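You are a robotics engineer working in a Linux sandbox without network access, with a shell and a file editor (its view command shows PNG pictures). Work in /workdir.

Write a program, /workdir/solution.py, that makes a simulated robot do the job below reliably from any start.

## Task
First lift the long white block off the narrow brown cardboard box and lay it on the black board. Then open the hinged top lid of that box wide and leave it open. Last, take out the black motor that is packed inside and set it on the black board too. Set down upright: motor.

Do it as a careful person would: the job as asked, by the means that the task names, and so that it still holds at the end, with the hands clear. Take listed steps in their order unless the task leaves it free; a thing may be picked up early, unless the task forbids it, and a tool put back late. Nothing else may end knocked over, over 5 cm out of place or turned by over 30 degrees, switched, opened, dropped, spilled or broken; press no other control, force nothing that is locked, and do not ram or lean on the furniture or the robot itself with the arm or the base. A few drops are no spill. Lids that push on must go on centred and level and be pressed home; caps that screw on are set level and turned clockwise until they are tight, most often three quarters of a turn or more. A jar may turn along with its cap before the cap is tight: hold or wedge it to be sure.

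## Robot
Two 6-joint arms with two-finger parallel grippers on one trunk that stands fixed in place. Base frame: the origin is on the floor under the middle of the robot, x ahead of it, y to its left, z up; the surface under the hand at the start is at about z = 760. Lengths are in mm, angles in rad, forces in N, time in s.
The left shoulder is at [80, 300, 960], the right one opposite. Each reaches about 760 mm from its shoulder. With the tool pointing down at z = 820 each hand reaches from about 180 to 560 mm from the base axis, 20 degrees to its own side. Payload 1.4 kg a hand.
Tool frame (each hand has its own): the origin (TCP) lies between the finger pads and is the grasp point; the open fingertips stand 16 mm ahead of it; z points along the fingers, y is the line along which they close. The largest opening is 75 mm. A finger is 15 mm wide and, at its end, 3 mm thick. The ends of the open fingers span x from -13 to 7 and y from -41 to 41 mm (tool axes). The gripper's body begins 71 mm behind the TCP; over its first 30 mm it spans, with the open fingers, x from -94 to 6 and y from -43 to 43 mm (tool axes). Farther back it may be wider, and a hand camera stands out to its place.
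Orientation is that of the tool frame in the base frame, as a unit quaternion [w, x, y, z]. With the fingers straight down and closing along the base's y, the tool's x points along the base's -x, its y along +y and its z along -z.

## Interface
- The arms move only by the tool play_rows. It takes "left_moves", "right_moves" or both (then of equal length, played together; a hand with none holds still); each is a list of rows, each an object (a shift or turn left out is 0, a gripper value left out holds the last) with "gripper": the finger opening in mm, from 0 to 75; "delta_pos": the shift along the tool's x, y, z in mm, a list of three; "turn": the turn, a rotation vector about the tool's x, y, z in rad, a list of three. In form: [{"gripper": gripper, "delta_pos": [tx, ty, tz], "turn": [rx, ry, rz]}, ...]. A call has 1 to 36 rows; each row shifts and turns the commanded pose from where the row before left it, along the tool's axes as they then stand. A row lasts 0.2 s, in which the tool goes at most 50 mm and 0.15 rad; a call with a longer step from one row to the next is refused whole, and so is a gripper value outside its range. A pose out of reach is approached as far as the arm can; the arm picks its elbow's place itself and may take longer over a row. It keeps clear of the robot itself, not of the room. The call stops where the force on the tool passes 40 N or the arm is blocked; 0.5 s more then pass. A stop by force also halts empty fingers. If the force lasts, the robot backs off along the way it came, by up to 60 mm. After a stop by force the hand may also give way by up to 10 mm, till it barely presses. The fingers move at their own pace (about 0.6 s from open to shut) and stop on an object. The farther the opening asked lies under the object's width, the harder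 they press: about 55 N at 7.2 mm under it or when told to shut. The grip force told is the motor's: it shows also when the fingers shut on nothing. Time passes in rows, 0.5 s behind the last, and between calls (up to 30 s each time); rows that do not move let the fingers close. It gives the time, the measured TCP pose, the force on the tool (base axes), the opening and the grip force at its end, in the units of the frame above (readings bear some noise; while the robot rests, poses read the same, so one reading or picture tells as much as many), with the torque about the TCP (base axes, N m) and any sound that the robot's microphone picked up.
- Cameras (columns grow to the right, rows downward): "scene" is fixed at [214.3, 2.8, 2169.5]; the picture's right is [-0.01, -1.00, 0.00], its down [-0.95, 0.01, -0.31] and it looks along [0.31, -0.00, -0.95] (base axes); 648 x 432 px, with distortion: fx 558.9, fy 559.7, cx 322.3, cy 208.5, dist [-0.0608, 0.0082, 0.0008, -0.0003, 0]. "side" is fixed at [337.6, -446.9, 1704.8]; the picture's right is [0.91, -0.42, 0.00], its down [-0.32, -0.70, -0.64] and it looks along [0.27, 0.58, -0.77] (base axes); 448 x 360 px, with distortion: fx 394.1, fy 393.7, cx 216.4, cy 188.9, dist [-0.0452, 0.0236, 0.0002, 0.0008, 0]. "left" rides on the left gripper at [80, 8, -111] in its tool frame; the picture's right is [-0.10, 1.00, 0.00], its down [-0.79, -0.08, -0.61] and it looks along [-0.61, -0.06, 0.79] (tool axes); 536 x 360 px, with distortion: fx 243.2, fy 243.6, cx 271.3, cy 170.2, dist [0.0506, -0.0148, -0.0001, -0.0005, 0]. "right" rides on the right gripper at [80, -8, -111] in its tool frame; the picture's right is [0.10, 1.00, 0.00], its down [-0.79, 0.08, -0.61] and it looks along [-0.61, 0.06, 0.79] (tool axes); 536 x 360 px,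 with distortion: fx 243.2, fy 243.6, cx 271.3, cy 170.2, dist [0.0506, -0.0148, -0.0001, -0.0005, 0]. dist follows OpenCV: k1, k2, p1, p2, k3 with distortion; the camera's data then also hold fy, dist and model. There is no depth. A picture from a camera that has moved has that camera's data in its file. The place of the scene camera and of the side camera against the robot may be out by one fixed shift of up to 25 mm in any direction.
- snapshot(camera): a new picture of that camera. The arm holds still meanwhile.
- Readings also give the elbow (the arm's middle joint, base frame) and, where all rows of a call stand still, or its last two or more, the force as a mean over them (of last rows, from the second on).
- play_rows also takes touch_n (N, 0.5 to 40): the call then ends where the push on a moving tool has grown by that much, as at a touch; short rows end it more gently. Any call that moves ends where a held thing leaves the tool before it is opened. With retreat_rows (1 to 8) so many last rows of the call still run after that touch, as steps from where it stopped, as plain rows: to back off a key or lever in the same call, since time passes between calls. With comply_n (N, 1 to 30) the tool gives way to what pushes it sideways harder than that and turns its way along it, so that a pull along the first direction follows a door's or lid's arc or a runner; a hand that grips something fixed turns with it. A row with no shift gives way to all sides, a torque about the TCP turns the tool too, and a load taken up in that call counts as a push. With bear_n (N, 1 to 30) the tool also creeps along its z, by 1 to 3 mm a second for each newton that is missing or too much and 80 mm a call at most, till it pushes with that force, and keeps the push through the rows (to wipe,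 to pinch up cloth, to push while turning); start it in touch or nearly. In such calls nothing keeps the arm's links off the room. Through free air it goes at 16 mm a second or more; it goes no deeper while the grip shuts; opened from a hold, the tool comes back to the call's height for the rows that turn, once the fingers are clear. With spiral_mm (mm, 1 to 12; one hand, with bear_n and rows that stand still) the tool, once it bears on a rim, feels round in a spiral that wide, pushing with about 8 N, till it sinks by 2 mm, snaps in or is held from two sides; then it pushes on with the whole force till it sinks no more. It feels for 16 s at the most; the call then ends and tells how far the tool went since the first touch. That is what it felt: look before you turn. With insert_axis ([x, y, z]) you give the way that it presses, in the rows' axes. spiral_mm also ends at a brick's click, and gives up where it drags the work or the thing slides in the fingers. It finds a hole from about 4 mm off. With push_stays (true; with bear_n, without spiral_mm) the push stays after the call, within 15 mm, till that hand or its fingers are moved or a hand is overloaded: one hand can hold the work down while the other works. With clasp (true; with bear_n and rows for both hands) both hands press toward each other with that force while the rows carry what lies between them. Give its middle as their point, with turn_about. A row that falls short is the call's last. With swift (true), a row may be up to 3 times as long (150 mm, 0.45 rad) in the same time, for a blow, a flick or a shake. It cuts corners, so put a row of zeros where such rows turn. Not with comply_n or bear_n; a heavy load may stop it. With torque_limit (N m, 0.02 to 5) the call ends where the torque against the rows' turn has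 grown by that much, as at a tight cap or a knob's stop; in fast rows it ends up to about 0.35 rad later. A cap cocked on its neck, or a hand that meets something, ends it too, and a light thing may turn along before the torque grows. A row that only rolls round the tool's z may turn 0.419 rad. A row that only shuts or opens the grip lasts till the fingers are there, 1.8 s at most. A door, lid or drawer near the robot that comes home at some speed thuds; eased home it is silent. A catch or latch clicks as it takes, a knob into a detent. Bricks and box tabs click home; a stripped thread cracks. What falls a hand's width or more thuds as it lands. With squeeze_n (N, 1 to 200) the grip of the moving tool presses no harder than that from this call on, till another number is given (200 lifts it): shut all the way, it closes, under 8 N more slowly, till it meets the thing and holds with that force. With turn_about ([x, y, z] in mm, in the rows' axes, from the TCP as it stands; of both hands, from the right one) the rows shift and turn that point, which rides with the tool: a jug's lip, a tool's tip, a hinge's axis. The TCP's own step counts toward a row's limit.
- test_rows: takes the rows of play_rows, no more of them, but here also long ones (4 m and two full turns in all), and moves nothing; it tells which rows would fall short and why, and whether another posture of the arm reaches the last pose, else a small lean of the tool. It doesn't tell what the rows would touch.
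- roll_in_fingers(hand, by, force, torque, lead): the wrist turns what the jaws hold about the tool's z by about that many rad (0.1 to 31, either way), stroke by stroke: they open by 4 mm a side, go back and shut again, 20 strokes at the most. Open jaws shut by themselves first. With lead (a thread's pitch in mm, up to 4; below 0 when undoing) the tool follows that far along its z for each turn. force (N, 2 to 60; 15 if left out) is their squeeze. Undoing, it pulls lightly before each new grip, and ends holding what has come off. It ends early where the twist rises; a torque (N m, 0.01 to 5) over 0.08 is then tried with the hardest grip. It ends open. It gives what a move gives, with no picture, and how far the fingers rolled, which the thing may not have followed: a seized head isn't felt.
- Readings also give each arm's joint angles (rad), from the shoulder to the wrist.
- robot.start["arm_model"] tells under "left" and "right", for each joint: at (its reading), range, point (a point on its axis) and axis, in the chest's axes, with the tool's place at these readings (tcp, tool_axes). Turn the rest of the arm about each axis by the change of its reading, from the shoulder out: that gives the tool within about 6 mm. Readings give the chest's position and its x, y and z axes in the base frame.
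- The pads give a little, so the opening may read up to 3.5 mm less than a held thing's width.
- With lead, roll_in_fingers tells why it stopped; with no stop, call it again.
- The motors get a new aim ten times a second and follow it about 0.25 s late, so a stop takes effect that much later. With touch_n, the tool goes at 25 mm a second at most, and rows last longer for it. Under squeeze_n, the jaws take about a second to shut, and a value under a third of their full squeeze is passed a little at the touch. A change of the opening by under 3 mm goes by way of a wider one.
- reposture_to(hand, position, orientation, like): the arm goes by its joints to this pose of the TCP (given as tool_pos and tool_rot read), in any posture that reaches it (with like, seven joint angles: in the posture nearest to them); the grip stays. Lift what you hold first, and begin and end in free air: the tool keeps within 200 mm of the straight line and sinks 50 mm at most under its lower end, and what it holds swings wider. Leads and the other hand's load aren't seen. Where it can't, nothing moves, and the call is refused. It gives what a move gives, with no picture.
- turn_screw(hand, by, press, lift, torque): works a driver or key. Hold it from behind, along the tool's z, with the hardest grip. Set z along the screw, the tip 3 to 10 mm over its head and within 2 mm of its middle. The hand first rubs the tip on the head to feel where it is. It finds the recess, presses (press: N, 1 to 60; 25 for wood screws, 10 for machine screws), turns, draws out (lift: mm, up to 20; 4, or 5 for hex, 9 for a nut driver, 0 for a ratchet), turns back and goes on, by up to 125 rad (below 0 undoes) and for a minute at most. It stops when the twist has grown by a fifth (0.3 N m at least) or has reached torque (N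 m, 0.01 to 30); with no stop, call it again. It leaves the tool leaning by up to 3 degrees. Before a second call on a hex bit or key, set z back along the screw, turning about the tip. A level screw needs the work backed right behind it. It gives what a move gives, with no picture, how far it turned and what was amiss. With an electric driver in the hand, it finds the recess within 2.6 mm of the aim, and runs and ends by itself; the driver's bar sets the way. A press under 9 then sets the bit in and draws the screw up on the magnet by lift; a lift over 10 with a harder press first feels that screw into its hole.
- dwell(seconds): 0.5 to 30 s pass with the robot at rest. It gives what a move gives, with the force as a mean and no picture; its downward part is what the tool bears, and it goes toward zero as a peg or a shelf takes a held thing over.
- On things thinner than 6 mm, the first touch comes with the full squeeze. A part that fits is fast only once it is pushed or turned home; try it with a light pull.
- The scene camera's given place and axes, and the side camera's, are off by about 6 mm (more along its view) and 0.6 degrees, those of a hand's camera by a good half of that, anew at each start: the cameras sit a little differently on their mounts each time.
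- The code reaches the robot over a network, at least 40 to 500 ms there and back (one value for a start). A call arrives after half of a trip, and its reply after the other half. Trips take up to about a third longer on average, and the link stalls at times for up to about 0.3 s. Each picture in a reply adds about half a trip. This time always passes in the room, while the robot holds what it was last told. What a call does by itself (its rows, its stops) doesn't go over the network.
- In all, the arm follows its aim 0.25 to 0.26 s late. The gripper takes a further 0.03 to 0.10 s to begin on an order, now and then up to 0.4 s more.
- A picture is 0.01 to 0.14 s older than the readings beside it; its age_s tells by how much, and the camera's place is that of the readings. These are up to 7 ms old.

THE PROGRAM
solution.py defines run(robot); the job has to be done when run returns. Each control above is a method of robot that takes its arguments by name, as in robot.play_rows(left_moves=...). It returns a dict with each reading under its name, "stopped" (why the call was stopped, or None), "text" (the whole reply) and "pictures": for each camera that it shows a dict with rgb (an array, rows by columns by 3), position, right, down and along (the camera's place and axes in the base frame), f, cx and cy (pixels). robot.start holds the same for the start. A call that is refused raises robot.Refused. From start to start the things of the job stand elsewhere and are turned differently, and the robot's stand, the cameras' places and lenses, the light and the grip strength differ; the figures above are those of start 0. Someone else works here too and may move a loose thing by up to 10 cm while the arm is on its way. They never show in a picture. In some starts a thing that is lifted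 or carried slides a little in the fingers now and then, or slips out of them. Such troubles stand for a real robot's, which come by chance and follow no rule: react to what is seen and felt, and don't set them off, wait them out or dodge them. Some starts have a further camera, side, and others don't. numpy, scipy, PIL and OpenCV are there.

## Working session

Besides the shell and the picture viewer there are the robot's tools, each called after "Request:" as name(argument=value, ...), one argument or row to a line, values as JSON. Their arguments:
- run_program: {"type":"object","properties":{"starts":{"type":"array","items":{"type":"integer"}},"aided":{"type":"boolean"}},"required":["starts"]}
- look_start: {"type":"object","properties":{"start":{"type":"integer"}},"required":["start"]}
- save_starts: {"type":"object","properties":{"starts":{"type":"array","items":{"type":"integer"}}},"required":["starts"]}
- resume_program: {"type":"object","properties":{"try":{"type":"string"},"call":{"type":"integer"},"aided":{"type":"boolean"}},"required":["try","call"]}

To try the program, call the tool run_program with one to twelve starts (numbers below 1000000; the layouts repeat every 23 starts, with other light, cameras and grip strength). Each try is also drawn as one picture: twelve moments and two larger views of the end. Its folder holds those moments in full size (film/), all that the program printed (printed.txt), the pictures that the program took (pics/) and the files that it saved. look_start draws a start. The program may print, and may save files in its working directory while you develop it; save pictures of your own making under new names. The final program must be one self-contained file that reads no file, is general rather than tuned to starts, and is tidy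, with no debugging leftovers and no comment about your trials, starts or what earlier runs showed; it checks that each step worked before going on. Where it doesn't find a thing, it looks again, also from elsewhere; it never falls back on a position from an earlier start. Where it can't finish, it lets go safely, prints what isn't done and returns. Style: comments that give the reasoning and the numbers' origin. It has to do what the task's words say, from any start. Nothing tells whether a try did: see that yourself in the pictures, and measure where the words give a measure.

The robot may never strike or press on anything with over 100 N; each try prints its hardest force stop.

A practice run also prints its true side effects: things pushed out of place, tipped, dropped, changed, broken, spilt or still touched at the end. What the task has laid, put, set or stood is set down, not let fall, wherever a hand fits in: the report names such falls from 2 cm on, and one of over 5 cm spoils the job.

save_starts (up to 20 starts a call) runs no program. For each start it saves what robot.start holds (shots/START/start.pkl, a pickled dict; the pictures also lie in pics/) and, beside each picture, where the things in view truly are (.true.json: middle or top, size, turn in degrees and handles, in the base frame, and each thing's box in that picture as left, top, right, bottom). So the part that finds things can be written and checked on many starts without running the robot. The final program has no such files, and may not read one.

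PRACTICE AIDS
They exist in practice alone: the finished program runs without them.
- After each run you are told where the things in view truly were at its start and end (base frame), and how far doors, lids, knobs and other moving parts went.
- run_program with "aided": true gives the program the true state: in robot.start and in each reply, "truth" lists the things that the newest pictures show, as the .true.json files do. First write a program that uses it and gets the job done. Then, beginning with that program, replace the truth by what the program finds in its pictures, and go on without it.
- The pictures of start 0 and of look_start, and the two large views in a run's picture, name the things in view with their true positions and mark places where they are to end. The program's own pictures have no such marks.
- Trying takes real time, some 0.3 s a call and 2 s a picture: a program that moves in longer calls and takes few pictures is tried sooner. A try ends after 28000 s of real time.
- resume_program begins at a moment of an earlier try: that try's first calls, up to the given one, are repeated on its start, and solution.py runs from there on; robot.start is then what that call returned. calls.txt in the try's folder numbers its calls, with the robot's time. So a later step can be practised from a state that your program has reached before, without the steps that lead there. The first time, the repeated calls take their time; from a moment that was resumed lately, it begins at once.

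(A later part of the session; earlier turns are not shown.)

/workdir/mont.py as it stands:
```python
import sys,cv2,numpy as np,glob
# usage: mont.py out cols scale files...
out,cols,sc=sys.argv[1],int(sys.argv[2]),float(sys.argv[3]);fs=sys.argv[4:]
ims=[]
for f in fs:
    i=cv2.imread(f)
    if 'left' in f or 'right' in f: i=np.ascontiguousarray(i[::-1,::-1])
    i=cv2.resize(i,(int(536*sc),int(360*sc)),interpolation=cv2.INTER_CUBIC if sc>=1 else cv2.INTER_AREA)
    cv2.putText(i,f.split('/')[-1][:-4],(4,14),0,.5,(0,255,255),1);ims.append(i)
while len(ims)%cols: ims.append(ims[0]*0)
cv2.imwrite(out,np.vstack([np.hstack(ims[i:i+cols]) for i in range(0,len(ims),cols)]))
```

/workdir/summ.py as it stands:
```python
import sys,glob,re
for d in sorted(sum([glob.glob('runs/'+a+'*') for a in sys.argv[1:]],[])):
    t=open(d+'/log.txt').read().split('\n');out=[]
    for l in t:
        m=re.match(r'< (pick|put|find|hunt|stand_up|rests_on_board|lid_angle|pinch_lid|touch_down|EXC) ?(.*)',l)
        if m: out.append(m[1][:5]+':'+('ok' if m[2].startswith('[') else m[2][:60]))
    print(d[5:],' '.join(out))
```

Request:
run_program(
  starts=[2,4,6,8,9,10,11,13,14,16,18,22],
  aided=true,
)

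```text
start 2: the program ran to its end; ended at 148 s after 142 calls; force stops 0; side effects: none; picture: runs/018_start2/film.png
truly, at the start (base frame, mm): white block middle [617.0, 151.0, 883.0]; black board middle [584.0, -76.0, 768.0], turned -92.0 degrees; cardboard box lid middle [588.0, 160.0, 874.0], turned to -0.0 degrees (shut 0.0, open 150.0); yellow sticky flag middle [524.0, -318.0, 760.0], turned 138.0 degrees; flat usb plug middle [466.0, 456.0, 764.0], turned -5.0 degrees; small screwdriver middle [563.0, -394.0, 767.0], turned -53.0 degrees; usb lead middle [616.0, 304.0, 764.0]; cardboard box middle [591.0, 160.0, 816.0], turned 90.0 degrees; data plug middle [562.0, 456.0, 764.0], turned 30.0 degrees; eraser middle [450.0, -520.0, 766.0], turned -110.0 degrees; driver bit middle [629.0, -398.0, 763.0], turned -88.0 degrees; sticky note pad middle [610.0, -439.0, 769.0], turned -70.0 degrees; yellow sticky flag middle [485.0, -52.0, 777.0], turned 85.0 degrees; yellow sticky flag middle [549.0, -69.0, 779.0], turned 178.0 degrees; yellow pencil middle [664.0, -426.0, 764.0], turned -92.0 degrees; data lead middle [717.0, 243.0, 766.0]
truly, at the end (base frame, mm): white block middle [610.0, 27.0, 785.0]; black board middle [584.0, -77.0, 768.0], turned -92.0 degrees; cardboard box lid middle [776.0, 160.0, 925.0], turned to 150.0 degrees (shut 0.0, open 150.0); long stepper motor middle [499.0, 30.0, 810.0], turned 90.0 degrees; yellow sticky flag middle [485.0, -52.0, 777.0], turned 85.0 degrees; yellow sticky flag middle [549.0, -69.0, 779.0], turned 178.0 degrees; cardboard box middle [590.0, 159.0, 816.0], turned 90.0 degrees; eraser middle [450.0, -520.0, 766.0], turned -110.0 degrees; marker pen middle [460.0, -650.0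, 769.0], turned -78.0 degrees; control box power switch middle [752.0, -86.0, 796.0], turned to 9.0 degrees (shut -9.0, open 9.0); usb lead middle [616.0, 304.0, 764.0]; yellow sticky flag middle [524.0, -318.0, 760.0], turned 138.0 degrees; small screwdriver middle [563.0, -394.0, 767.0], turned -53.0 degrees; sticky note pad middle [610.0, -439.0, 769.0], turned -70.0 degrees; data lead middle [717.0, 243.0, 766.0]; driver bit middle [629.0, -398.0, 763.0], turned -88.0 degrees
truly, parts that move: cardboard box lid turns from 0 (shut) to 150 (open) degrees: -0 at the start, -0 to 150 on the way, 150 at the end; jog button slides from 0 (shut) to 3 (open) mm: -0 at the start, -0 to -0 on the way, -0 at the end; red stop knob slides from 0 (shut) to 7 (open) mm: 0 at the start, 0 to 0 on the way, 0 at the end; self test button slides from 0 (shut) to 2 (open) mm: -0 at the start, -0 to -0 on the way, -0 at the end; control box power switch turns from -9 (shut) to 9 (open) degrees: 9 at the start, 9 to 9 on the way, 9 at the end; home button slides from 0 (shut) to 2 (open) mm: -0 at the start, -0 to -0 on the way, -0 at the end; clear button slides from 0 (shut) to 2 (open) mm: -0 at the start, -0 to -0 on the way, -0 at the end

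start 4: the program ran to its end; ended at 150 s after 115 calls; force stops 0; side effects: none; picture: runs/018_start4/film.png
truly, at the start (base frame, mm): white block middle [586.0, 191.0, 883.0]; black board middle [503.0, -85.0, 769.0], turned -17.0 degrees; cardboard box lid middle [588.0, 210.0, 874.0], turned to -0.0 degrees (shut 0.0, open 150.0); yellow sticky flag middle [453.0, -174.0, 777.0], turned 160.0 degrees; yellow sticky flag middle [524.0, -268.0, 760.0], turned 138.0 degrees; eraser middle [450.0, -470.0, 766.0], turned -110.0 degrees; small screwdriver middle [563.0, -344.0, 767.0], turned -53.0 degrees; yellow sticky flag middle [487.0, -115.0, 779.0], turned -107.0 degrees; cardboard box middle [591.0, 210.0, 816.0], turned 90.0 degrees; flat usb plug middle [466.0, 506.0, 764.0], turned -5.0 degrees; usb lead middle [616.0, 354.0, 764.0]; sticky note pad middle [610.0, -389.0, 769.0], turned -70.0 degrees; driver bit middle [629.0, -348.0, 763.0], turned -88.0 degrees; data plug middle [562.0, 506.0, 764.0], turned 30.0 degrees; yellow pencil middle [664.0, -376.0, 764.0], turned -92.0 degrees; marker pen middle [460.0, -600.0, 769.0], turned -78.0 degrees
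truly, at the end (base frame, mm): white block middle [490.0, -6.0, 785.0]; black board middle [503.0, -85.0, 769.0], turned -17.0 degrees; cardboard box lid middle [769.0, 211.0, 927.0], turned to 148.8 degrees (shut 0.0, open 150.0); long stepper motor middle [423.0, -82.0, 811.0], turned 82.0 degrees; yellow sticky flag middle [487.0, -115.0, 779.0], turned -107.0 degrees; yellow sticky flag middle [453.0, -174.0, 777.0], turned 160.0 degrees; eraser middle [450.0, -470.0, 766.0], turned -110.0 degrees; marker pen middle [460.0, -600.0, 769.0], turned -78.0 degrees; yellow sticky flag middle [524.0, -268.0, 760.0], turned 138.0 degrees; sponge middle [470.0, -770.0, 776.0]; sticky note pad middle [610.0, -389.0, 769.0], turned -70.0 degrees; small screwdriver middle [563.0, -344.0, 767.0], turned -53.0 degrees; cardboard box middle [585.0, 211.0, 816.0], turned 90.0 degrees; aa battery middle [650.0, -598.0, 767.0], turned 0.0 degrees; driver bit middle [629.0, -348.0, 763.0], turned -88.0 degrees; yellow jar lid middle [711.0, -444.0, 844.0], turned -90.0 degrees
truly, parts that move: cardboard box lid turns from 0 (shut) to 150 (open) degrees: -0 at the start, -0 to 148.8 on the way, 148.8 at the end; jog button slides from 0 (shut) to 3 (open) mm: -0 at the start, -0 to -0 on the way, -0 at the end; red stop knob slides from 0 (shut) to 7 (open) mm: 0 at the start, 0 to 0 on the way, 0 at the end; self test button slides from 0 (shut) to 2 (open) mm: -0 at the start, -0 to -0 on the way, -0 at the end; home button slides from 0 (shut) to 2 (open) mm: -0 at the start, -0 to -0 on the way, -0 at the end; clear button slides from 0 (shut) to 2 (open) mm: -0 at the start, -0 to -0 on the way, -0 at the end; control box power switch turns from -9 (shut) to 9 (open) degrees: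 9 at the start, 9 to 9 on the way, 9 at the end

start 6: the program ran to its end; ended at 134 s after 118 calls; force stops 0; side effects: none; picture: runs/018_start6/film.png
truly, at the start (base frame, mm): white block middle [603.0, 141.0, 883.0]; black board middle [506.0, -157.0, 769.0], turned 7.0 degrees; cardboard box lid middle [588.0, 160.0, 874.0], turned to -0.0 degrees (shut 0.0, open 150.0); yellow sticky flag middle [498.0, -258.0, 777.0], turned -175.0 degrees; yellow sticky flag middle [524.0, -318.0, 760.0], turned 138.0 degrees; yellow sticky flag middle [506.0, -192.0, 779.0], turned -82.0 degrees; flat usb plug middle [466.0, 456.0, 764.0], turned -5.0 degrees; small screwdriver middle [563.0, -394.0, 767.0], turned -53.0 degrees; usb lead middle [616.0, 304.0, 764.0]; cardboard box middle [591.0, 160.0, 816.0], turned 90.0 degrees; eraser middle [450.0, -520.0, 766.0], turned -110.0 degrees; data plug middle [562.0, 456.0, 764.0], turned 30.0 degrees; driver bit middle [629.0, -398.0, 763.0], turned -88.0 degrees; sticky note pad middle [610.0, -439.0, 769.0], turned -70.0 degrees; yellow pencil middle [664.0, -426.0, 764.0], turned -92.0 degrees; data lead middle [717.0, 243.0, 766.0]
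truly, at the end (base frame, mm): white block middle [502.0, -87.0, 785.0]; black board middle [506.0, -157.0, 769.0], turned 7.0 degrees; cardboard box lid middle [765.0, 159.0, 940.0], turned to 139.3 degrees (shut 0.0, open 150.0); long stepper motor middle [380.0, -87.0, 811.0], turned 85.0 degrees; eraser middle [450.0, -520.0, 766.0], turned -110.0 degrees; yellow sticky flag middle [506.0, -193.0, 779.0], turned -82.0 degrees; yellow sticky flag middle [498.0, -258.0, 777.0], turned -175.0 degrees; marker pen middle [460.0, -650.0, 769.0], turned -78.0 degrees; yellow sticky flag middle [524.0, -318.0, 760.0], turned 138.0 degrees; sticky note pad middle [610.0, -439.0, 769.0], turned -70.0 degrees; small screwdriver middle [563.0, -394.0, 767.0], turned -53.0 degrees; cardboard box middle [590.0, 160.0, 816.0], turned 90.0 degrees; driver bit middle [629.0, -398.0, 763.0], turned -88.0 degrees; sponge middle [470.0, -820.0, 776.0]; yellow jar lid middle [711.0, -494.0, 844.0], turned -90.0 degrees; yellow pencil middle [664.0, -426.0, 764.0], turned -92.0 degrees
truly, parts that move: cardboard box lid turns from 0 (shut) to 150 (open) degrees: -0 at the start, -0 to 139.3 on the way, 139.3 at the end; jog button slides from 0 (shut) to 3 (open) mm: -0 at the start, -0 to -0 on the way, -0 at the end; red stop knob slides from 0 (shut) to 7 (open) mm: 0 at the start, 0 to 0 on the way, 0 at the end; self test button slides from 0 (shut) to 2 (open) mm: -0 at the start, -0 to -0 on the way, -0 at the end; control box power switch turns from -9 (shut) to 9 (open) degrees: 9 at the start, 9 to 9 on the way, 9 at the end; home button slides from 0 (shut) to 2 (open) mm: -0 at the start, -0 to -0 on the way, -0 at the end; clear button slides from 0 (shut) to 2 (open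) mm: -0 at the start, -0 to -0 on the way, -0 at the end

start 8: the program ran to its end; ended at 148 s after 110 calls; force stops 0; side effects: none; picture: runs/018_start8/film.png
truly, at the start (base frame, mm): white block middle [634.0, 151.0, 883.0]; black board middle [532.0, -131.0, 769.0], turned 81.0 degrees; cardboard box lid middle [588.0, 160.0, 874.0], turned to -0.0 degrees (shut 0.0, open 150.0); yellow sticky flag middle [524.0, -318.0, 760.0], turned 138.0 degrees; flat usb plug middle [466.0, 456.0, 764.0], turned -5.0 degrees; small screwdriver middle [563.0, -394.0, 767.0], turned -53.0 degrees; usb lead middle [616.0, 304.0, 764.0]; cardboard box middle [591.0, 160.0, 816.0], turned 90.0 degrees; eraser middle [450.0, -520.0, 766.0], turned -110.0 degrees; data plug middle [562.0, 456.0, 764.0], turned 30.0 degrees; yellow sticky flag middle [564.0, -143.0, 779.0], turned -9.0 degrees; driver bit middle [629.0, -398.0, 763.0], turned -88.0 degrees; sticky note pad middle [610.0, -439.0, 769.0], turned -70.0 degrees; yellow sticky flag middle [627.0, -167.0, 777.0], turned -102.0 degrees; yellow pencil middle [664.0, -426.0, 764.0], turned -92.0 degrees; data lead middle [717.0, 243.0, 766.0]
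truly, at the end (base frame, mm): white block middle [564.0, -31.0, 785.0]; black board middle [532.0, -131.0, 769.0], turned 81.0 degrees; cardboard box lid middle [765.0, 160.0, 940.0], turned to 139.3 degrees (shut 0.0, open 150.0); long stepper motor middle [457.0, -53.0, 811.0], turned 88.0 degrees; eraser middle [450.0, -520.0, 766.0], turned -110.0 degrees; yellow sticky flag middle [564.0, -143.0, 779.0], turned -9.0 degrees; marker pen middle [460.0, -650.0, 769.0], turned -78.0 degrees; yellow sticky flag middle [627.0, -167.0, 777.0], turned -102.0 degrees; cardboard box middle [591.0, 160.0, 816.0], turned 90.0 degrees; yellow sticky flag middle [524.0, -318.0, 760.0], turned 138.0 degrees; sticky note pad middle [610.0, -439.0, 769.0], turned -70.0 degrees; small screwdriver middle [563.0, -394.0, 767.0], turned -53.0 degrees; driver bit middle [629.0, -398.0, 763.0], turned -88.0 degrees; control box power switch middle [752.0, -86.0, 796.0], turned to 9.0 degrees (shut -9.0, open 9.0); sponge middle [470.0, -820.0, 776.0]; yellow jar lid middle [711.0, -494.0, 844.0], turned -90.0 degrees
truly, parts that move: cardboard box lid turns from 0 (shut) to 150 (open) degrees: -0 at the start, -0 to 139.3 on the way, 139.3 at the end; jog button slides from 0 (shut) to 3 (open) mm: -0 at the start, -0 to -0 on the way, -0 at the end; red stop knob slides from 0 (shut) to 7 (open) mm: 0 at the start, 0 to 0 on the way, 0 at the end; control box power switch turns from -9 (shut) to 9 (open) degrees: 9 at the start, 9 to 9 on the way, 9 at the end; self test button slides from 0 (shut) to 2 (open) mm: -0 at the start, -0 to -0 on the way, -0 at the end; home button slides from 0 (shut) to 2 (open) mm: -0 at the start, -0 to -0 on the way, -0 at the end; clear button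 slides from 0 (shut) to 2 (open) mm: -0 at the start, -0 to -0 on the way, -0 at the end

start 9: the program ran to its end; ended at 172 s after 125 calls; force stops 0; side effects: none; picture: runs/018_start9/film.png
truly, at the start (base frame, mm): white block middle [568.0, 152.0, 883.0]; black board middle [584.0, -76.0, 768.0], turned -92.0 degrees; cardboard box lid middle [588.0, 160.0, 874.0], turned to -0.0 degrees (shut 0.0, open 150.0); yellow sticky flag middle [524.0, -318.0, 760.0], turned 138.0 degrees; flat usb plug middle [466.0, 456.0, 764.0], turned -5.0 degrees; small screwdriver middle [563.0, -394.0, 767.0], turned -53.0 degrees; usb lead middle [616.0, 304.0, 764.0]; cardboard box middle [591.0, 160.0, 816.0], turned 90.0 degrees; eraser middle [450.0, -520.0, 766.0], turned -110.0 degrees; data plug middle [562.0, 456.0, 764.0], turned 30.0 degrees; driver bit middle [629.0, -398.0, 763.0], turned -88.0 degrees; sticky note pad middle [610.0, -439.0, 769.0], turned -70.0 degrees; yellow sticky flag middle [485.0, -52.0, 777.0], turned 85.0 degrees; yellow sticky flag middle [549.0, -69.0, 779.0], turned 178.0 degrees; yellow pencil middle [664.0, -426.0, 764.0], turned -92.0 degrees; data lead middle [717.0, 243.0, 766.0]
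truly, at the end (base frame, mm): white block middle [582.0, 26.0, 785.0]; black board middle [584.0, -77.0, 768.0], turned -92.0 degrees; cardboard box lid middle [763.0, 160.0, 939.0], turned to 140.1 degrees (shut 0.0, open 150.0); long stepper motor middle [488.0, 29.0, 810.0], turned 91.0 degrees; yellow sticky flag middle [485.0, -52.0, 777.0], turned 85.0 degrees; yellow sticky flag middle [549.0, -69.0, 779.0], turned 178.0 degrees; cardboard box middle [587.0, 161.0, 816.0], turned 90.0 degrees; eraser middle [450.0, -520.0, 766.0], turned -110.0 degrees; marker pen middle [460.0, -650.0, 769.0], turned -78.0 degrees; usb lead middle [616.0, 304.0, 764.0]; control box power switch middle [752.0, -86.0, 796.0], turned to 9.0 degrees (shut -9.0, open 9.0); yellow sticky flag middle [524.0, -318.0, 760.0], turned 138.0 degrees; sticky note pad middle [610.0, -439.0, 769.0], turned -70.0 degrees; small screwdriver middle [563.0, -394.0, 767.0], turned -53.0 degrees; data lead middle [717.0, 243.0, 766.0]; driver bit middle [629.0, -398.0, 763.0], turned -88.0 degrees
truly, parts that move: cardboard box lid turns from 0 (shut) to 150 (open) degrees: -0 at the start, -0 to 140.1 on the way, 140.1 at the end; jog button slides from 0 (shut) to 3 (open) mm: -0 at the start, -0 to -0 on the way, -0 at the end; red stop knob slides from 0 (shut) to 7 (open) mm: 0 at the start, 0 to 0 on the way, 0 at the end; control box power switch turns from -9 (shut) to 9 (open) degrees: 9 at the start, 9 to 9 on the way, 9 at the end; self test button slides from 0 (shut) to 2 (open) mm: -0 at the start, -0 to -0 on the way, -0 at the end; home button slides from 0 (shut) to 2 (open) mm: -0 at the start, -0 to -0 on the way, -0 at the end; clear button slides from 0 (shut) to 2 (open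) mm: -0 at the start, -0 to -0 on the way, -0 at the end

start 10: the program ran to its end; ended at 156 s after 109 calls; force stops 0; side effects: none; picture: runs/018_start10/film.png
truly, at the start (base frame, mm): white block middle [635.0, 158.0, 883.0]; black board middle [529.0, -151.0, 769.0], turned 176.0 degrees; cardboard box lid middle [588.0, 160.0, 874.0], turned to -0.0 degrees (shut 0.0, open 150.0); yellow sticky flag middle [524.0, -318.0, 760.0], turned 138.0 degrees; flat usb plug middle [466.0, 456.0, 764.0], turned -5.0 degrees; small screwdriver middle [563.0, -394.0, 767.0], turned -53.0 degrees; usb lead middle [616.0, 304.0, 764.0]; cardboard box middle [591.0, 160.0, 816.0], turned 90.0 degrees; eraser middle [450.0, -520.0, 766.0], turned -110.0 degrees; data plug middle [562.0, 456.0, 764.0], turned 30.0 degrees; yellow sticky flag middle [539.0, -117.0, 779.0], turned 86.0 degrees; driver bit middle [629.0, -398.0, 763.0], turned -88.0 degrees; sticky note pad middle [610.0, -439.0, 769.0], turned -70.0 degrees; yellow pencil middle [664.0, -426.0, 764.0], turned -92.0 degrees; yellow sticky flag middle [557.0, -53.0, 777.0], turned -7.0 degrees; data lead middle [717.0, 243.0, 766.0]
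truly, at the end (base frame, mm): white block middle [455.0, -179.0, 785.0]; black board middle [529.0, -151.0, 769.0], turned 176.0 degrees; cardboard box lid middle [765.0, 160.0, 938.0], turned to 141.1 degrees (shut 0.0, open 150.0); long stepper motor middle [457.0, -60.0, 811.0], turned 87.0 degrees; yellow sticky flag middle [539.0, -117.0, 779.0], turned 86.0 degrees; yellow sticky flag middle [557.0, -53.0, 777.0], turned -7.0 degrees; eraser middle [450.0, -520.0, 766.0], turned -110.0 degrees; marker pen middle [460.0, -650.0, 769.0], turned -78.0 degrees; cardboard box middle [589.0, 161.0, 816.0], turned 90.0 degrees; yellow sticky flag middle [524.0, -318.0, 760.0], turned 138.0 degrees; sticky note pad middle [610.0, -439.0, 769.0], turned -70.0 degrees; small screwdriver middle [563.0, -394.0, 767.0], turned -53.0 degrees; driver bit middle [629.0, -398.0, 763.0], turned -88.0 degrees; sponge middle [470.0, -820.0, 776.0]; yellow jar lid middle [711.0, -494.0, 844.0], turned -90.0 degrees; control box power switch middle [752.0, -86.0, 796.0], turned to 9.0 degrees (shut -9.0, open 9.0)
truly, parts that move: cardboard box lid turns from 0 (shut) to 150 (open) degrees: -0 at the start, -0 to 141.1 on the way, 141.1 at the end; jog button slides from 0 (shut) to 3 (open) mm: -0 at the start, -0 to -0 on the way, -0 at the end; red stop knob slides from 0 (shut) to 7 (open) mm: 0 at the start, 0 to 0 on the way, 0 at the end; control box power switch turns from -9 (shut) to 9 (open) degrees: 9 at the start, 9 to 9 on the way, 9 at the end; self test button slides from 0 (shut) to 2 (open) mm: -0 at the start, -0 to -0 on the way, -0 at the end; home button slides from 0 (shut) to 2 (open) mm: -0 at the start, -0 to -0 on the way, -0 at the end; clear button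 slides from 0 (shut) to 2 (open) mm: -0 at the start, -0 to -0 on the way, -0 at the end

start 11: the program ran to its end; ended at 135 s after 120 calls; force stops 0; side effects: none; picture: runs/018_start11/film.png
truly, at the start (base frame, mm): white block middle [558.0, 172.0, 883.0]; black board middle [584.0, -76.0, 768.0], turned -92.0 degrees; cardboard box lid middle [588.0, 160.0, 874.0], turned to -0.0 degrees (shut 0.0, open 150.0); yellow sticky flag middle [524.0, -318.0, 760.0], turned 138.0 degrees; flat usb plug middle [466.0, 456.0, 764.0], turned -5.0 degrees; small screwdriver middle [563.0, -394.0, 767.0], turned -53.0 degrees; usb lead middle [616.0, 304.0, 764.0]; cardboard box middle [591.0, 160.0, 816.0], turned 90.0 degrees; eraser middle [450.0, -520.0, 766.0], turned -110.0 degrees; data plug middle [562.0, 456.0, 764.0], turned 30.0 degrees; driver bit middle [629.0, -398.0, 763.0], turned -88.0 degrees; sticky note pad middle [610.0, -439.0, 769.0], turned -70.0 degrees; yellow sticky flag middle [485.0, -52.0, 777.0], turned 85.0 degrees; yellow sticky flag middle [549.0, -69.0, 779.0], turned 178.0 degrees; yellow pencil middle [664.0, -426.0, 764.0], turned -92.0 degrees; data lead middle [717.0, 243.0, 766.0]
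truly, at the end (base frame, mm): white block middle [592.0, 16.0, 785.0]; black board middle [584.0, -77.0, 768.0], turned -92.0 degrees; cardboard box lid middle [770.0, 160.0, 933.0], turned to 144.5 degrees (shut 0.0, open 150.0); long stepper motor middle [494.0, 33.0, 810.0], turned 86.0 degrees; yellow sticky flag middle [485.0, -52.0, 777.0], turned 85.0 degrees; yellow sticky flag middle [549.0, -69.0, 779.0], turned 178.0 degrees; cardboard box middle [589.0, 161.0, 816.0], turned 90.0 degrees; eraser middle [450.0, -520.0, 766.0], turned -110.0 degrees; marker pen middle [460.0, -650.0, 769.0], turned -78.0 degrees; usb lead middle [616.0, 304.0, 764.0]; control box power switch middle [752.0, -86.0, 796.0], turned to 9.0 degrees (shut -9.0, open 9.0); yellow sticky flag middle [524.0, -318.0, 760.0], turned 138.0 degrees; sticky note pad middle [610.0, -439.0, 769.0], turned -70.0 degrees; small screwdriver middle [563.0, -394.0, 767.0], turned -53.0 degrees; data lead middle [717.0, 243.0, 766.0]; driver bit middle [629.0, -398.0, 763.0], turned -88.0 degrees
truly, parts that move: cardboard box lid turns from 0 (shut) to 150 (open) degrees: -0 at the start, -0 to 144.5 on the way, 144.5 at the end; jog button slides from 0 (shut) to 3 (open) mm: -0 at the start, -0 to -0 on the way, -0 at the end; red stop knob slides from 0 (shut) to 7 (open) mm: 0 at the start, 0 to 0 on the way, 0 at the end; self test button slides from 0 (shut) to 2 (open) mm: -0 at the start, -0 to -0 on the way, -0 at the end; control box power switch turns from -9 (shut) to 9 (open) degrees: 9 at the start, 9 to 9 on the way, 9 at the end; home button slides from 0 (shut) to 2 (open) mm: -0 at the start, -0 to -0 on the way, -0 at the end; clear button slides from 0 (shut) to 2 (open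) mm: -0 at the start, -0 to -0 on the way, -0 at the end

start 13: the program ran to its end; ended at 171 s after 111 calls; force stops 0; side effects: none; picture: runs/018_start13/film.png
truly, at the start (base frame, mm): white block middle [583.0, 214.0, 883.0]; black board middle [542.0, -65.0, 769.0], turned -102.0 degrees; cardboard box lid middle [588.0, 210.0, 874.0], turned to -0.0 degrees (shut 0.0, open 150.0); yellow sticky flag middle [524.0, -268.0, 760.0], turned 138.0 degrees; eraser middle [450.0, -470.0, 766.0], turned -110.0 degrees; small screwdriver middle [563.0, -344.0, 767.0], turned -53.0 degrees; cardboard box middle [591.0, 210.0, 816.0], turned 90.0 degrees; flat usb plug middle [466.0, 506.0, 764.0], turned -5.0 degrees; usb lead middle [616.0, 354.0, 764.0]; sticky note pad middle [610.0, -389.0, 769.0], turned -70.0 degrees; driver bit middle [629.0, -348.0, 763.0], turned -88.0 degrees; data plug middle [562.0, 506.0, 764.0], turned 30.0 degrees; yellow sticky flag middle [511.0, -52.0, 779.0], turned 168.0 degrees; yellow pencil middle [664.0, -376.0, 764.0], turned -92.0 degrees; yellow sticky flag middle [449.0, -23.0, 777.0], turned 75.0 degrees; marker pen middle [460.0, -600.0, 769.0], turned -78.0 degrees
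truly, at the end (base frame, mm): white block middle [559.0, 37.0, 785.0]; black board middle [542.0, -65.0, 769.0], turned -102.0 degrees; cardboard box lid middle [762.0, 211.0, 939.0], turned to 140.3 degrees (shut 0.0, open 150.0); long stepper motor middle [479.0, 94.0, 811.0], turned 87.0 degrees; yellow sticky flag middle [449.0, -23.0, 777.0], turned 75.0 degrees; cardboard box middle [586.0, 211.0, 816.0], turned 90.0 degrees; yellow sticky flag middle [511.0, -52.0, 779.0], turned 168.0 degrees; eraser middle [450.0, -470.0, 766.0], turned -110.0 degrees; marker pen middle [460.0, -600.0, 769.0], turned -78.0 degrees; usb lead middle [616.0, 354.0, 764.0]; sponge middle [470.0, -770.0, 776.0]; sticky note pad middle [610.0, -389.0, 769.0], turned -70.0 degrees; control box power switch middle [752.0, -36.0, 796.0], turned to 9.0 degrees (shut -9.0, open 9.0); small screwdriver middle [563.0, -344.0, 767.0], turned -53.0 degrees; data lead middle [717.0, 293.0, 766.0]; yellow sticky flag middle [524.0, -268.0, 760.0], turned 138.0 degrees
truly, parts that move: cardboard box lid turns from 0 (shut) to 150 (open) degrees: -0 at the start, -0 to 140.3 on the way, 140.3 at the end; jog button slides from 0 (shut) to 3 (open) mm: -0 at the start, -0 to -0 on the way, -0 at the end; red stop knob slides from 0 (shut) to 7 (open) mm: 0 at the start, 0 to 0 on the way, 0 at the end; self test button slides from 0 (shut) to 2 (open) mm: -0 at the start, -0 to -0 on the way, -0 at the end; home button slides from 0 (shut) to 2 (open) mm: -0 at the start, -0 to -0 on the way, -0 at the end; control box power switch turns from -9 (shut) to 9 (open) degrees: 9 at the start, 9 to 9 on the way, 9 at the end; clear button slides from 0 (shut) to 2 (open) mm: -0 at the start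, -0 to -0 on the way, -0 at the end

start 14: the program ran to its end; ended at 168 s after 115 calls; force stops 0; side effects: none; picture: runs/018_start14/film.png
truly, at the start (base frame, mm): white block middle [590.0, 160.0, 883.0]; black board middle [453.0, -123.0, 768.0], turned 177.0 degrees; cardboard box lid middle [588.0, 160.0, 874.0], turned to -0.0 degrees (shut 0.0, open 150.0); yellow sticky flag middle [524.0, -318.0, 760.0], turned 138.0 degrees; flat usb plug middle [466.0, 456.0, 764.0], turned -5.0 degrees; small screwdriver middle [563.0, -394.0, 767.0], turned -53.0 degrees; yellow sticky flag middle [462.0, -89.0, 779.0], turned 88.0 degrees; usb lead middle [616.0, 304.0, 764.0]; cardboard box middle [591.0, 160.0, 816.0], turned 90.0 degrees; eraser middle [450.0, -520.0, 766.0], turned -110.0 degrees; data plug middle [562.0, 456.0, 764.0], turned 30.0 degrees; driver bit middle [629.0, -398.0, 763.0], turned -88.0 degrees; sticky note pad middle [610.0, -439.0, 769.0], turned -70.0 degrees; yellow sticky flag middle [479.0, -24.0, 777.0], turned -5.0 degrees; yellow pencil middle [664.0, -426.0, 764.0], turned -92.0 degrees; data lead middle [717.0, 243.0, 766.0]
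truly, at the end (base frame, mm): white block middle [395.0, -172.0, 785.0]; black board middle [453.0, -123.0, 768.0], turned 177.0 degrees; cardboard box lid middle [759.0, 160.0, 943.0], turned to 136.9 degrees (shut 0.0, open 150.0); long stepper motor middle [394.0, -37.0, 810.0], turned 93.0 degrees; yellow sticky flag middle [462.0, -89.0, 779.0], turned 88.0 degrees; yellow sticky flag middle [479.0, -24.0, 777.0], turned -5.0 degrees; eraser middle [450.0, -520.0, 766.0], turned -110.0 degrees; marker pen middle [460.0, -650.0, 769.0], turned -78.0 degrees; cardboard box middle [587.0, 161.0, 816.0], turned 90.0 degrees; yellow sticky flag middle [524.0, -318.0, 760.0], turned 138.0 degrees; small screwdriver middle [563.0, -394.0, 767.0], turned -53.0 degrees; sticky note pad middle [610.0, -439.0, 769.0], turned -70.0 degrees; driver bit middle [629.0, -398.0, 763.0], turned -88.0 degrees; yellow jar lid middle [711.0, -494.0, 844.0], turned -90.0 degrees; sponge middle [470.0, -820.0, 776.0]; yellow pencil middle [664.0, -426.0, 764.0], turned -92.0 degrees
truly, parts that move: cardboard box lid turns from 0 (shut) to 150 (open) degrees: -0 at the start, -0 to 136.9 on the way, 136.9 at the end; jog button slides from 0 (shut) to 3 (open) mm: -0 at the start, -0 to -0 on the way, -0 at the end; red stop knob slides from 0 (shut) to 7 (open) mm: 0 at the start, 0 to 0 on the way, 0 at the end; self test button slides from 0 (shut) to 2 (open) mm: -0 at the start, -0 to -0 on the way, -0 at the end; control box power switch turns from -9 (shut) to 9 (open) degrees: 9 at the start, 9 to 9 on the way, 9 at the end; clear button slides from 0 (shut) to 2 (open) mm: -0 at the start, -0 to -0 on the way, -0 at the end; home button slides from 0 (shut) to 2 (open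) mm: -0 at the start, -0 to -0 on the way, -0 at the end

start 16: the program ran to its end; ended at 177 s after 130 calls; force stops 0; side effects: none; picture: runs/018_start16/film.png
truly, at the start (base frame, mm): white block middle [633.0, 207.0, 883.0]; black board middle [482.0, -68.0, 769.0], turned 105.0 degrees; cardboard box lid middle [588.0, 210.0, 874.0], turned to -0.0 degrees (shut 0.0, open 150.0); yellow sticky flag middle [524.0, -268.0, 760.0], turned 138.0 degrees; eraser middle [450.0, -470.0, 766.0], turned -110.0 degrees; small screwdriver middle [563.0, -344.0, 767.0], turned -53.0 degrees; cardboard box middle [591.0, 210.0, 816.0], turned 90.0 degrees; flat usb plug middle [466.0, 506.0, 764.0], turned -5.0 degrees; usb lead middle [616.0, 354.0, 764.0]; sticky note pad middle [610.0, -389.0, 769.0], turned -70.0 degrees; driver bit middle [629.0, -348.0, 763.0], turned -88.0 degrees; data plug middle [562.0, 506.0, 764.0], turned 30.0 degrees; yellow sticky flag middle [517.0, -64.0, 779.0], turned 15.0 degrees; yellow pencil middle [664.0, -376.0, 764.0], turned -92.0 degrees; yellow sticky flag middle [584.0, -63.0, 777.0], turned -78.0 degrees; marker pen middle [460.0, -600.0, 769.0], turned -78.0 degrees
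truly, at the end (base frame, mm): white block middle [507.0, 30.0, 785.0]; black board middle [482.0, -68.0, 769.0], turned 105.0 degrees; cardboard box lid middle [763.0, 209.0, 943.0], turned to 137.6 degrees (shut 0.0, open 150.0); long stepper motor middle [396.0, 25.0, 811.0], turned 86.0 degrees; eraser middle [450.0, -470.0, 766.0], turned -110.0 degrees; yellow sticky flag middle [517.0, -64.0, 779.0], turned 15.0 degrees; marker pen middle [460.0, -600.0, 769.0], turned -78.0 degrees; yellow sticky flag middle [584.0, -63.0, 777.0], turned -78.0 degrees; cardboard box middle [591.0, 210.0, 816.0], turned 90.0 degrees; sponge middle [470.0, -770.0, 776.0]; sticky note pad middle [610.0, -389.0, 769.0], turned -70.0 degrees; small screwdriver middle [563.0, -344.0, 767.0], turned -53.0 degrees; yellow sticky flag middle [524.0, -268.0, 760.0], turned 138.0 degrees; aa battery middle [650.0, -598.0, 767.0], turned 0.0 degrees; driver bit middle [629.0, -348.0, 763.0], turned -88.0 degrees; yellow jar lid middle [711.0, -444.0, 844.0], turned -90.0 degrees
truly, parts that move: cardboard box lid turns from 0 (shut) to 150 (open) degrees: -0 at the start, -0 to 137.6 on the way, 137.6 at the end; jog button slides from 0 (shut) to 3 (open) mm: -0 at the start, -0 to -0 on the way, -0 at the end; self test button slides from 0 (shut) to 2 (open) mm: -0 at the start, -0 to -0 on the way, -0 at the end; home button slides from 0 (shut) to 2 (open) mm: -0 at the start, -0 to -0 on the way, -0 at the end; clear button slides from 0 (shut) to 2 (open) mm: -0 at the start, -0 to -0 on the way, -0 at the end; control box power switch turns from -9 (shut) to 9 (open) degrees: 9 at the start, 9 to 9 on the way, 9 at the end

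start 18: the program ran to its end; ended at 132 s after 118 calls; force stops 0; side effects: none; picture: runs/018_start18/film.png
truly, at the start (base frame, mm): white block middle [564.0, 228.0, 883.0]; black board middle [473.0, -71.0, 768.0], turned 175.0 degrees; cardboard box lid middle [588.0, 210.0, 874.0], turned to -0.0 degrees (shut 0.0, open 150.0); yellow sticky flag middle [524.0, -268.0, 760.0], turned 138.0 degrees; eraser middle [450.0, -470.0, 766.0], turned -110.0 degrees; small screwdriver middle [563.0, -344.0, 767.0], turned -53.0 degrees; cardboard box middle [591.0, 210.0, 816.0], turned 90.0 degrees; flat usb plug middle [466.0, 506.0, 764.0], turned -5.0 degrees; usb lead middle [616.0, 354.0, 764.0]; sticky note pad middle [610.0, -389.0, 769.0], turned -70.0 degrees; driver bit middle [629.0, -348.0, 763.0], turned -88.0 degrees; data plug middle [562.0, 506.0, 764.0], turned 30.0 degrees; yellow pencil middle [664.0, -376.0, 764.0], turned -92.0 degrees; yellow sticky flag middle [483.0, -37.0, 779.0], turned 86.0 degrees; yellow sticky flag middle [502.0, 27.0, 777.0], turned -7.0 degrees; marker pen middle [460.0, -600.0, 769.0], turned -78.0 degrees
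truly, at the end (base frame, mm): white block middle [453.0, -131.0, 785.0]; black board middle [473.0, -71.0, 768.0], turned 175.0 degrees; cardboard box lid middle [773.0, 209.0, 928.0], turned to 147.9 degrees (shut 0.0, open 150.0); long stepper motor middle [384.0, 24.0, 810.0], turned 85.0 degrees; yellow sticky flag middle [483.0, -37.0, 779.0], turned 86.0 degrees; yellow sticky flag middle [502.0, 27.0, 777.0], turned -7.0 degrees; eraser middle [450.0, -470.0, 766.0], turned -110.0 degrees; marker pen middle [460.0, -600.0, 769.0], turned -78.0 degrees; cardboard box middle [589.0, 210.0, 816.0], turned 90.0 degrees; sponge middle [470.0, -770.0, 776.0]; sticky note pad middle [610.0, -389.0, 769.0], turned -70.0 degrees; small screwdriver middle [563.0, -344.0, 767.0], turned -53.0 degrees; yellow sticky flag middle [524.0, -268.0, 760.0], turned 138.0 degrees; aa battery middle [650.0, -598.0, 767.0], turned 0.0 degrees; aa battery middle [646.0, -632.0, 767.0], turned 5.0 degrees; driver bit middle [629.0, -348.0, 763.0], turned -88.0 degrees
truly, parts that move: cardboard box lid turns from 0 (shut) to 150 (open) degrees: -0 at the start, -0 to 147.9 on the way, 147.9 at the end; jog button slides from 0 (shut) to 3 (open) mm: -0 at the start, -0 to -0 on the way, -0 at the end; red stop knob slides from 0 (shut) to 7 (open) mm: 0 at the start, 0 to 0 on the way, 0 at the end; self test button slides from 0 (shut) to 2 (open) mm: -0 at the start, -0 to -0 on the way, -0 at the end; control box power switch turns from -9 (shut) to 9 (open) degrees: 9 at the start, 9 to 9 on the way, 9 at the end; home button slides from 0 (shut) to 2 (open) mm: -0 at the start, -0 to -0 on the way, -0 at the end; clear button slides from 0 (shut) to 2 (open) mm: -0 at the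 start, -0 to -0 on the way, -0 at the end

start 22: the program ran to its end; ended at 264 s after 184 calls; force stops 0; side effects: boxed motor was dropped, not set down; long stepper motor was let fall 13 cm into its place; picture: runs/018_start22/film.png
truly, at the start (base frame, mm): white block middle [622.0, 146.0, 883.0]; black board middle [507.0, -84.0, 768.0], turned -1.0 degrees; cardboard box lid middle [588.0, 160.0, 874.0], turned to -0.0 degrees (shut 0.0, open 150.0); yellow sticky flag middle [524.0, -318.0, 760.0], turned 138.0 degrees; yellow sticky flag middle [484.0, -183.0, 777.0], turned 176.0 degrees; flat usb plug middle [466.0, 456.0, 764.0], turned -5.0 degrees; yellow sticky flag middle [500.0, -119.0, 779.0], turned -91.0 degrees; small screwdriver middle [563.0, -394.0, 767.0], turned -53.0 degrees; usb lead middle [616.0, 304.0, 764.0]; cardboard box middle [591.0, 160.0, 816.0], turned 90.0 degrees; data plug middle [562.0, 456.0, 764.0], turned 30.0 degrees; eraser middle [450.0, -520.0, 766.0], turned -110.0 degrees; driver bit middle [629.0, -398.0, 763.0], turned -88.0 degrees; sticky note pad middle [610.0, -439.0, 769.0], turned -70.0 degrees; yellow pencil middle [664.0, -426.0, 764.0], turned -92.0 degrees; data lead middle [717.0, 243.0, 766.0]
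truly, at the end (base frame, mm): white block middle [592.0, -10.0, 785.0]; black board middle [507.0, -84.0, 768.0], turned -1.0 degrees; cardboard box lid middle [767.0, 162.0, 936.0], turned to 142.2 degrees (shut 0.0, open 150.0); long stepper motor middle [550.0, 199.0, 796.0], turned 90.0 degrees; cardboard box middle [591.0, 185.0, 816.0], turned 82.0 degrees; usb lead middle [616.0, 304.0, 764.0]; data lead middle [717.0, 243.0, 766.0]; eraser middle [450.0, -520.0, 766.0], turned -110.0 degrees; data plug middle [562.0, 456.0, 764.0], turned 30.0 degrees; marker pen middle [460.0, -650.0, 769.0], turned -78.0 degrees; flat usb plug middle [466.0, 456.0, 764.0], turned -5.0 degrees; self test button middle [752.0, -16.0, 798.0], slid to -0.0 (shut 0.0, open 2.0); home button middle [752.0, -40.0, 797.0], slid to -0.0 (shut 0.0, open 2.0); clear button middle [752.0, -62.0, 796.0], slid to -0.0 (shut 0.0, open 2.0); yellow sticky flag middle [500.0, -119.0, 779.0], turned -91.0 degrees; supply lead middle [868.0, 199.0, 767.0]
truly, parts that move: cardboard box lid turns from 0 (shut) to 150 (open) degrees: -0 at the start, -0 to 142.2 on the way, 142.2 at the end; jog button slides from 0 (shut) to 3 (open) mm: -0 at the start, -0 to -0 on the way, -0 at the end; red stop knob slides from 0 (shut) to 7 (open) mm: 0 at the start, 0 to 0 on the way, 0 at the end; control box power switch turns from -9 (shut) to 9 (open) degrees: 9 at the start, 9 to 9 on the way, 9 at the end; self test button slides from 0 (shut) to 2 (open) mm: -0 at the start, -0 to -0 on the way, -0 at the end; home button slides from 0 (shut) to 2 (open) mm: -0 at the start, -0 to -0 on the way, -0 at the end; clear button slides from 0 (shut) to 2 (open) mm: -0 at the start, -0 to -0 on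 the way, -0 at the end
Not done: the motor could not be set on the board
```

```bash
cd /workdir; python3 summ.py 018; grep -h 'PINCH at' runs/018_*/log.txt | tr '\n' ' '; awk '/> transfer motor/{f=1} f' runs/018_start22/log.txt | sed -e 's/block \[[^|]*|//' -e 's/board[^|]*|//' -e 's/lid [^|]*|//' | cut -c1-170 | sed -n '14,62p'
```

```text
018_start10 find:ok pick:ok touch:True put:ok rests:True pinch:True lid_a:28 lid_a:140 find:ok pick:ok touch:True put:ok rests:True
018_start11 find:ok pick:ok touch:True put:ok rests:True pinch:True lid_a:28 lid_a:145 find:ok pick:ok touch:True put:ok rests:True
018_start13 find:ok pick:ok touch:True put:ok rests:True pinch:True lid_a:28 lid_a:135 find:ok pick:ok touch:True put:ok rests:True
018_start14 find:ok pick:ok touch:True put:ok rests:True pinch:True lid_a:28 lid_a:135 find:ok pick:ok touch:True put:ok rests:True
018_start16 find:ok pick:ok touch:True put:ok rests:True pinch:True lid_a:27 lid_a:135 find:ok pick:ok touch:True put:ok rests:True
018_start18 find:ok pick:ok touch:True put:ok rests:True pinch:True lid_a:28 lid_a:145 find:ok pick:ok touch:True put:ok rests:True
018_start2 find:ok pick:ok touch:True put:ok rests:True pinch:True lid_a:28 lid_a:150 find:ok pick:ok touch:True put:ok rests:True
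018_start22 find:ok pick:None find:ok pick:None find:ok pick:ok touch:True put:ok rests:True pinch:True lid_a:28 lid_a:140 find:ok pick:ok put:None find:ok pick:None find:ok pick:None find:ok pick:None find:ok pick:None find:ok pick:None EXC:transfer Unfinished('the motor could not be set on the board
018_start4 find:ok pick:ok touch:True put:ok rests:True pinch:True lid_a:28 lid_a:145 find:ok pick:ok touch:True put:ok rests:True
018_start6 find:ok pick:ok touch:True put:ok rests:True pinch:True lid_a:28 lid_a:135 find:ok pick:ok touch:True put:ok rests:True
018_start8 find:ok pick:ok touch:True put:ok rests:True pinch:True lid_a:28 lid_a:135 find:ok pick:ok touch:True put:ok rests:True
018_start9 find:ok pick:ok touch:True put:ok rests:True pinch:True lid_a:28 lid_a:140 find:ok pick:ok touch:True put:ok rests:True
PINCH at [-77.2   1.5  -3.5] PINCH at [-76.9   1.9  -3.8] PINCH at [-79.6  -0.5  -3.2] PINCH at [-76.4   1.3  -2.9] PINCH at [-78.3  -0.5  -1.7] PINCH at [-81.3   0.1  -2.6] PINCH at [-78.1  -1.2  -1.8] PINCH at [-79.9  -0.4  -2.2] PINCH at [-78.4  -0.5  -2.5] PINCH at [-76.   -0.7  -2.8] PINCH at [-80.9   0.2  -2.6] PINCH at [-79.   -0.7  -3.6]    t172 mv 7 tip [594.7 157.4 842.3] aim [590.4 158.1 839.7] lean 23 bend 32 F [ 8 -2  2] op 14.1  
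  view 33    motor [591,160,796] 90 0 | box [591,160,816] 90 0
     fit ['OPEN_BOX']  [589.6 160.6 762.9  -2.8] [ 0. -0.] 0.88 26
     fit ['MOTOR_TOP']  [591.2 160.4 764.7  87.2] [ 0.  -0.1] 0.95 40
   t174 mv 1 tip [590.7 162.2 838. ] aim [591.2 160.4 839.7] lean 22 bend 32 F [-2  0  0] op 14.1  
  view 34    motor [591,160,796] 90 0 | box [591,160,816] 90 0
     fit ['OPEN_BOX']  [589.5 159.8 762.6  -3.1] [-0.  -0.2] 0.92 24
     fit ['MOTOR_TOP']  [590.7 159.6 764.5 -92.9] [-0. -0.] 0.97 40
   t175 mv 1 tip [591.3 161.2 837.5] aim [590.7 159.6 839.5] lean 22 bend 32 F [-2  0 -1] op 14.1  
  view 35    motor [591,160,796] 90 0 | box [591,160,816] 90 0
     fit ['OPEN_BOX']  [589.5 159.4 762.3  -2.9] [0.  0.3] 0.92 24
     fit ['MOTOR_TOP']  [591.  159.1 764.3 -93. ] [ 0.  -0.1] 0.97 40
   t178 mv 3 tip [592.1 159.6 823.5] aim [591.  159.1 820.8] lean 22 bend 35 F [-5  1  1] op 14.1  
   t179 mv 1 tip [593.7 159.  823.4] aim [592.1 159.6 820.5] lean 23 bend 35 F [ 7 -2  2] op 14.1  
   t180 mv 1 tip [593.6 159.  820.1] aim [593.7 159.  820.4] lean 22 bend 36 F [ 2 -1  0] op 14.1  
   t181 mv 1 tip [592.9 158.4 816.3] aim [593.6 159.  817.1] lean 22 bend 36 F [-1  1  1] op 14.1  
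   t182 mv 1 tip [592.9 158.4 816.3] aim [592.9 158.4 815.1] lean 22 bend 36 F [-1  0  1] op 14.1  
   t183 mv 1 tip [592.5 159.2 814. ] aim [592.9 158.4 815.1] lean 22 bend 37 F [-6  2  0] op 14.1  
   t184 mv 1 tip [592.6 159.1 814.5] aim [592.5 159.2 816. ] lean 23 bend 37 F [ 4 -2  0] op 14.1  
  view 36    motor [591,160,796] 90 0 | box [591,160,816] 90 0
     fit ['OPEN_BOX']  [589.5 158.9 763.1  -3. ] [-0.  -0.3] 0.65 18
     fit ['MOTOR_TOP']  [590.8 158.7 765.   87.2] [ 0. -0.] 0.94 33
   t186 grip 1 tip [592.3 158.3 814.5] aim None lean 22 bend 37 F [-3  0  1] op 4.3  
< pick [590.8 158.7 765.  -92.8]
> put motor
> choose_spot motor
< choose_spot [487.4   4.3 772.3 -92.6]
   t190 mv 13 tip [538.9 163.9 923. ] aim [544.6 159.1 950.6] lean 18 bend 34 F [ 7 -1 -4] op 4.4  
   t192 mv 3 tip [547.8 156.8 968. ] aim [544.6 159.1 950.6] lean 25 bend 31 F [11 -3  4] op 0.0  
< put None
   t194 grip 1 tip [548.4 157.6 969.8] aim None lean 25 bend 31 F [0 0 1] op 30.2  
   t196 mv 6 tip [ 502.1  155.7 1026.8] aim [ 500.4  157.6 1029.8] lean 25 bend 33 F [ 0  0 -1] op 30.2  
> find motor
   t198 mv 2 tip [ 473.   163.9 1006.4] aim [474.6 165.  998.1] lean 17 bend 36 F [ 0 -1  1] op 74.8  
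  view 37    motor [550,198,796] 89 0 | box [590,185,816] 82 0
     fit ['OPEN_BOX']  [589.2 174.3 767.  -10. ] [1.  0.8] 0.99 72
   t200 mv 2 tip [ 476.4  194.6 1003.3] aim [ 476.   194.3 1002. ] lean 16 bend 36 F [-3 -1 -1] op 74.8  
  view 38    motor [550,198,796] 89 0 | box [590,185,816] 82 0
     fit ['OPEN_BOX']  [589.4 178.7 763.7 -10.7] [-1.1 -0.2] 0.97 79
     fit ['MOTOR_TOP'] W [548.7 194.4 765.2 -93.9] [0.  0.1] 0.97 40
< find [548.7 194.4 765.2 -93.9]
> pick motor
   t202 mv 3 tip [515.7 199.  929.9] aim [519.2 200.  933. ] lean 21 bend 54 F [ 9 -3  3] op 13.5  
   t204 mv 1 tip [518.8 198.7 909.4] aim [519.2 200.  911.7] lean 22 bend 59 F [ 9 -2  2] op 13.5  
  view 39    motor [550,198,796] 89 0 | box [590,185,816] 82 0
     fit ['OPEN_BOX']  [590.4 181.  762.7 -10.7] [ 0.1 -0.4] 1.00 41
     fit ['MOTOR_TOP']  [550.2 196.6 764.5 -93.3] [ 0. -0.] 1.00 22
   t207 mv 7 tip [551.4 198.  847.4] aim [550.2 196.6 839.5] lean 23 bend 60 F [-5  0  1] op 13.5  
  view 40    motor [550,198,796] 89 0 | box [590,185,816] 82 0
```

```bash
cd /workdir && awk '/> transfer motor/{f=1} f' runs/018_start22/log.txt | sed -e 's/block \[[^|]*|//' -e 's/board[^|]*|//' -e 's/lid [^|]*|//' | cut -c1-150 | sed -n '63,67p'; echo; awk '/> pick block/{f=1} f' runs/018_start22/log.txt | sed -e 's/board[^|]*|//' -e 's/lid [^|]*|//' | cut -c1-150 | sed -n '1,16p'; python3 mont.py v/a.png 2 1 runs/018_start22/ov0{05,06,36,40}_left.jpg
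```

```text
     fit ['OPEN_BOX']  [589.8 183.5 761.2 -10.7] [ 0. -0.] 0.97 32
     fit ['MOTOR_TOP']  [550.5 198.9 762.9 -93.1] [ 0. -0.] 0.50 12
< pick None
   t209 grip 1 tip [551.1 198.1 846.6] aim None lean 23 bend 59 F [-5  1  1] op 29.6  
   t210 mv 4 tip [550.5 199.5 892.8] aim [551.1 198.1 906.6] lean 21 bend 49 F [-1 -1 -4] op 29.6  

> pick block
   t26 mv 4 tip [568.4 166.7 941. ] aim [567.7 166.7 936.2] lean 28 bend 39 F [ 2 -1  4] op 49.6  
  view 5 block [622,146,883] top 891 |   box [591,160,816] 90 0
     fit ['SHUT_BOX']  [595.8 170.1 755.9   1.7] [-6.6 -1.3] 0.85 54
     fit ['BLOCK_SIDES']  [626.4 155.3 871.  -17. ] [0.1 0. ] 0.72 43
   t29 mv 5 tip [598.9 161.  890.3] aim [602.5 162.6 895. ] lean 27 bend 39 F [-12   1  -2] op 49.6  
  view 6 block [622,146,883] top 891 |   box [591,160,816] 90 0
     fit ['SHUT_BOX']  [601.7 165.9 751.7   2.1] [-6.1 -0.8] 0.83 52
     fit ['BLOCK_SIDES']  [633.6 148.2 866.9 -16.6] [0.  0.1] 0.49 43
< pick None
   t31 grip 1 tip [598.9 163.4 890.5] aim None lean 25 bend 39 F [-5  0  0] op 49.6  
   t33 mv 5 tip [589.9 164.6 937.9] aim [586.9 163.4 950.5] lean 25 bend 30 F [-4  0 -4] op 49.6  
> find block
   t34 mv 4 tip [489.5 162.5 992. ] aim [486.8 161.7 986.7] lean 17 bend 53 F [ 9 -2  3] op 74.4  
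  view 7 block [622,146,883] top 891 |   box [591,160,816] 90 0
     fit ['SHUT_BOX']  [590.4 169.6 747.3   1.1] [0.2 2.3] 0.41 81
```

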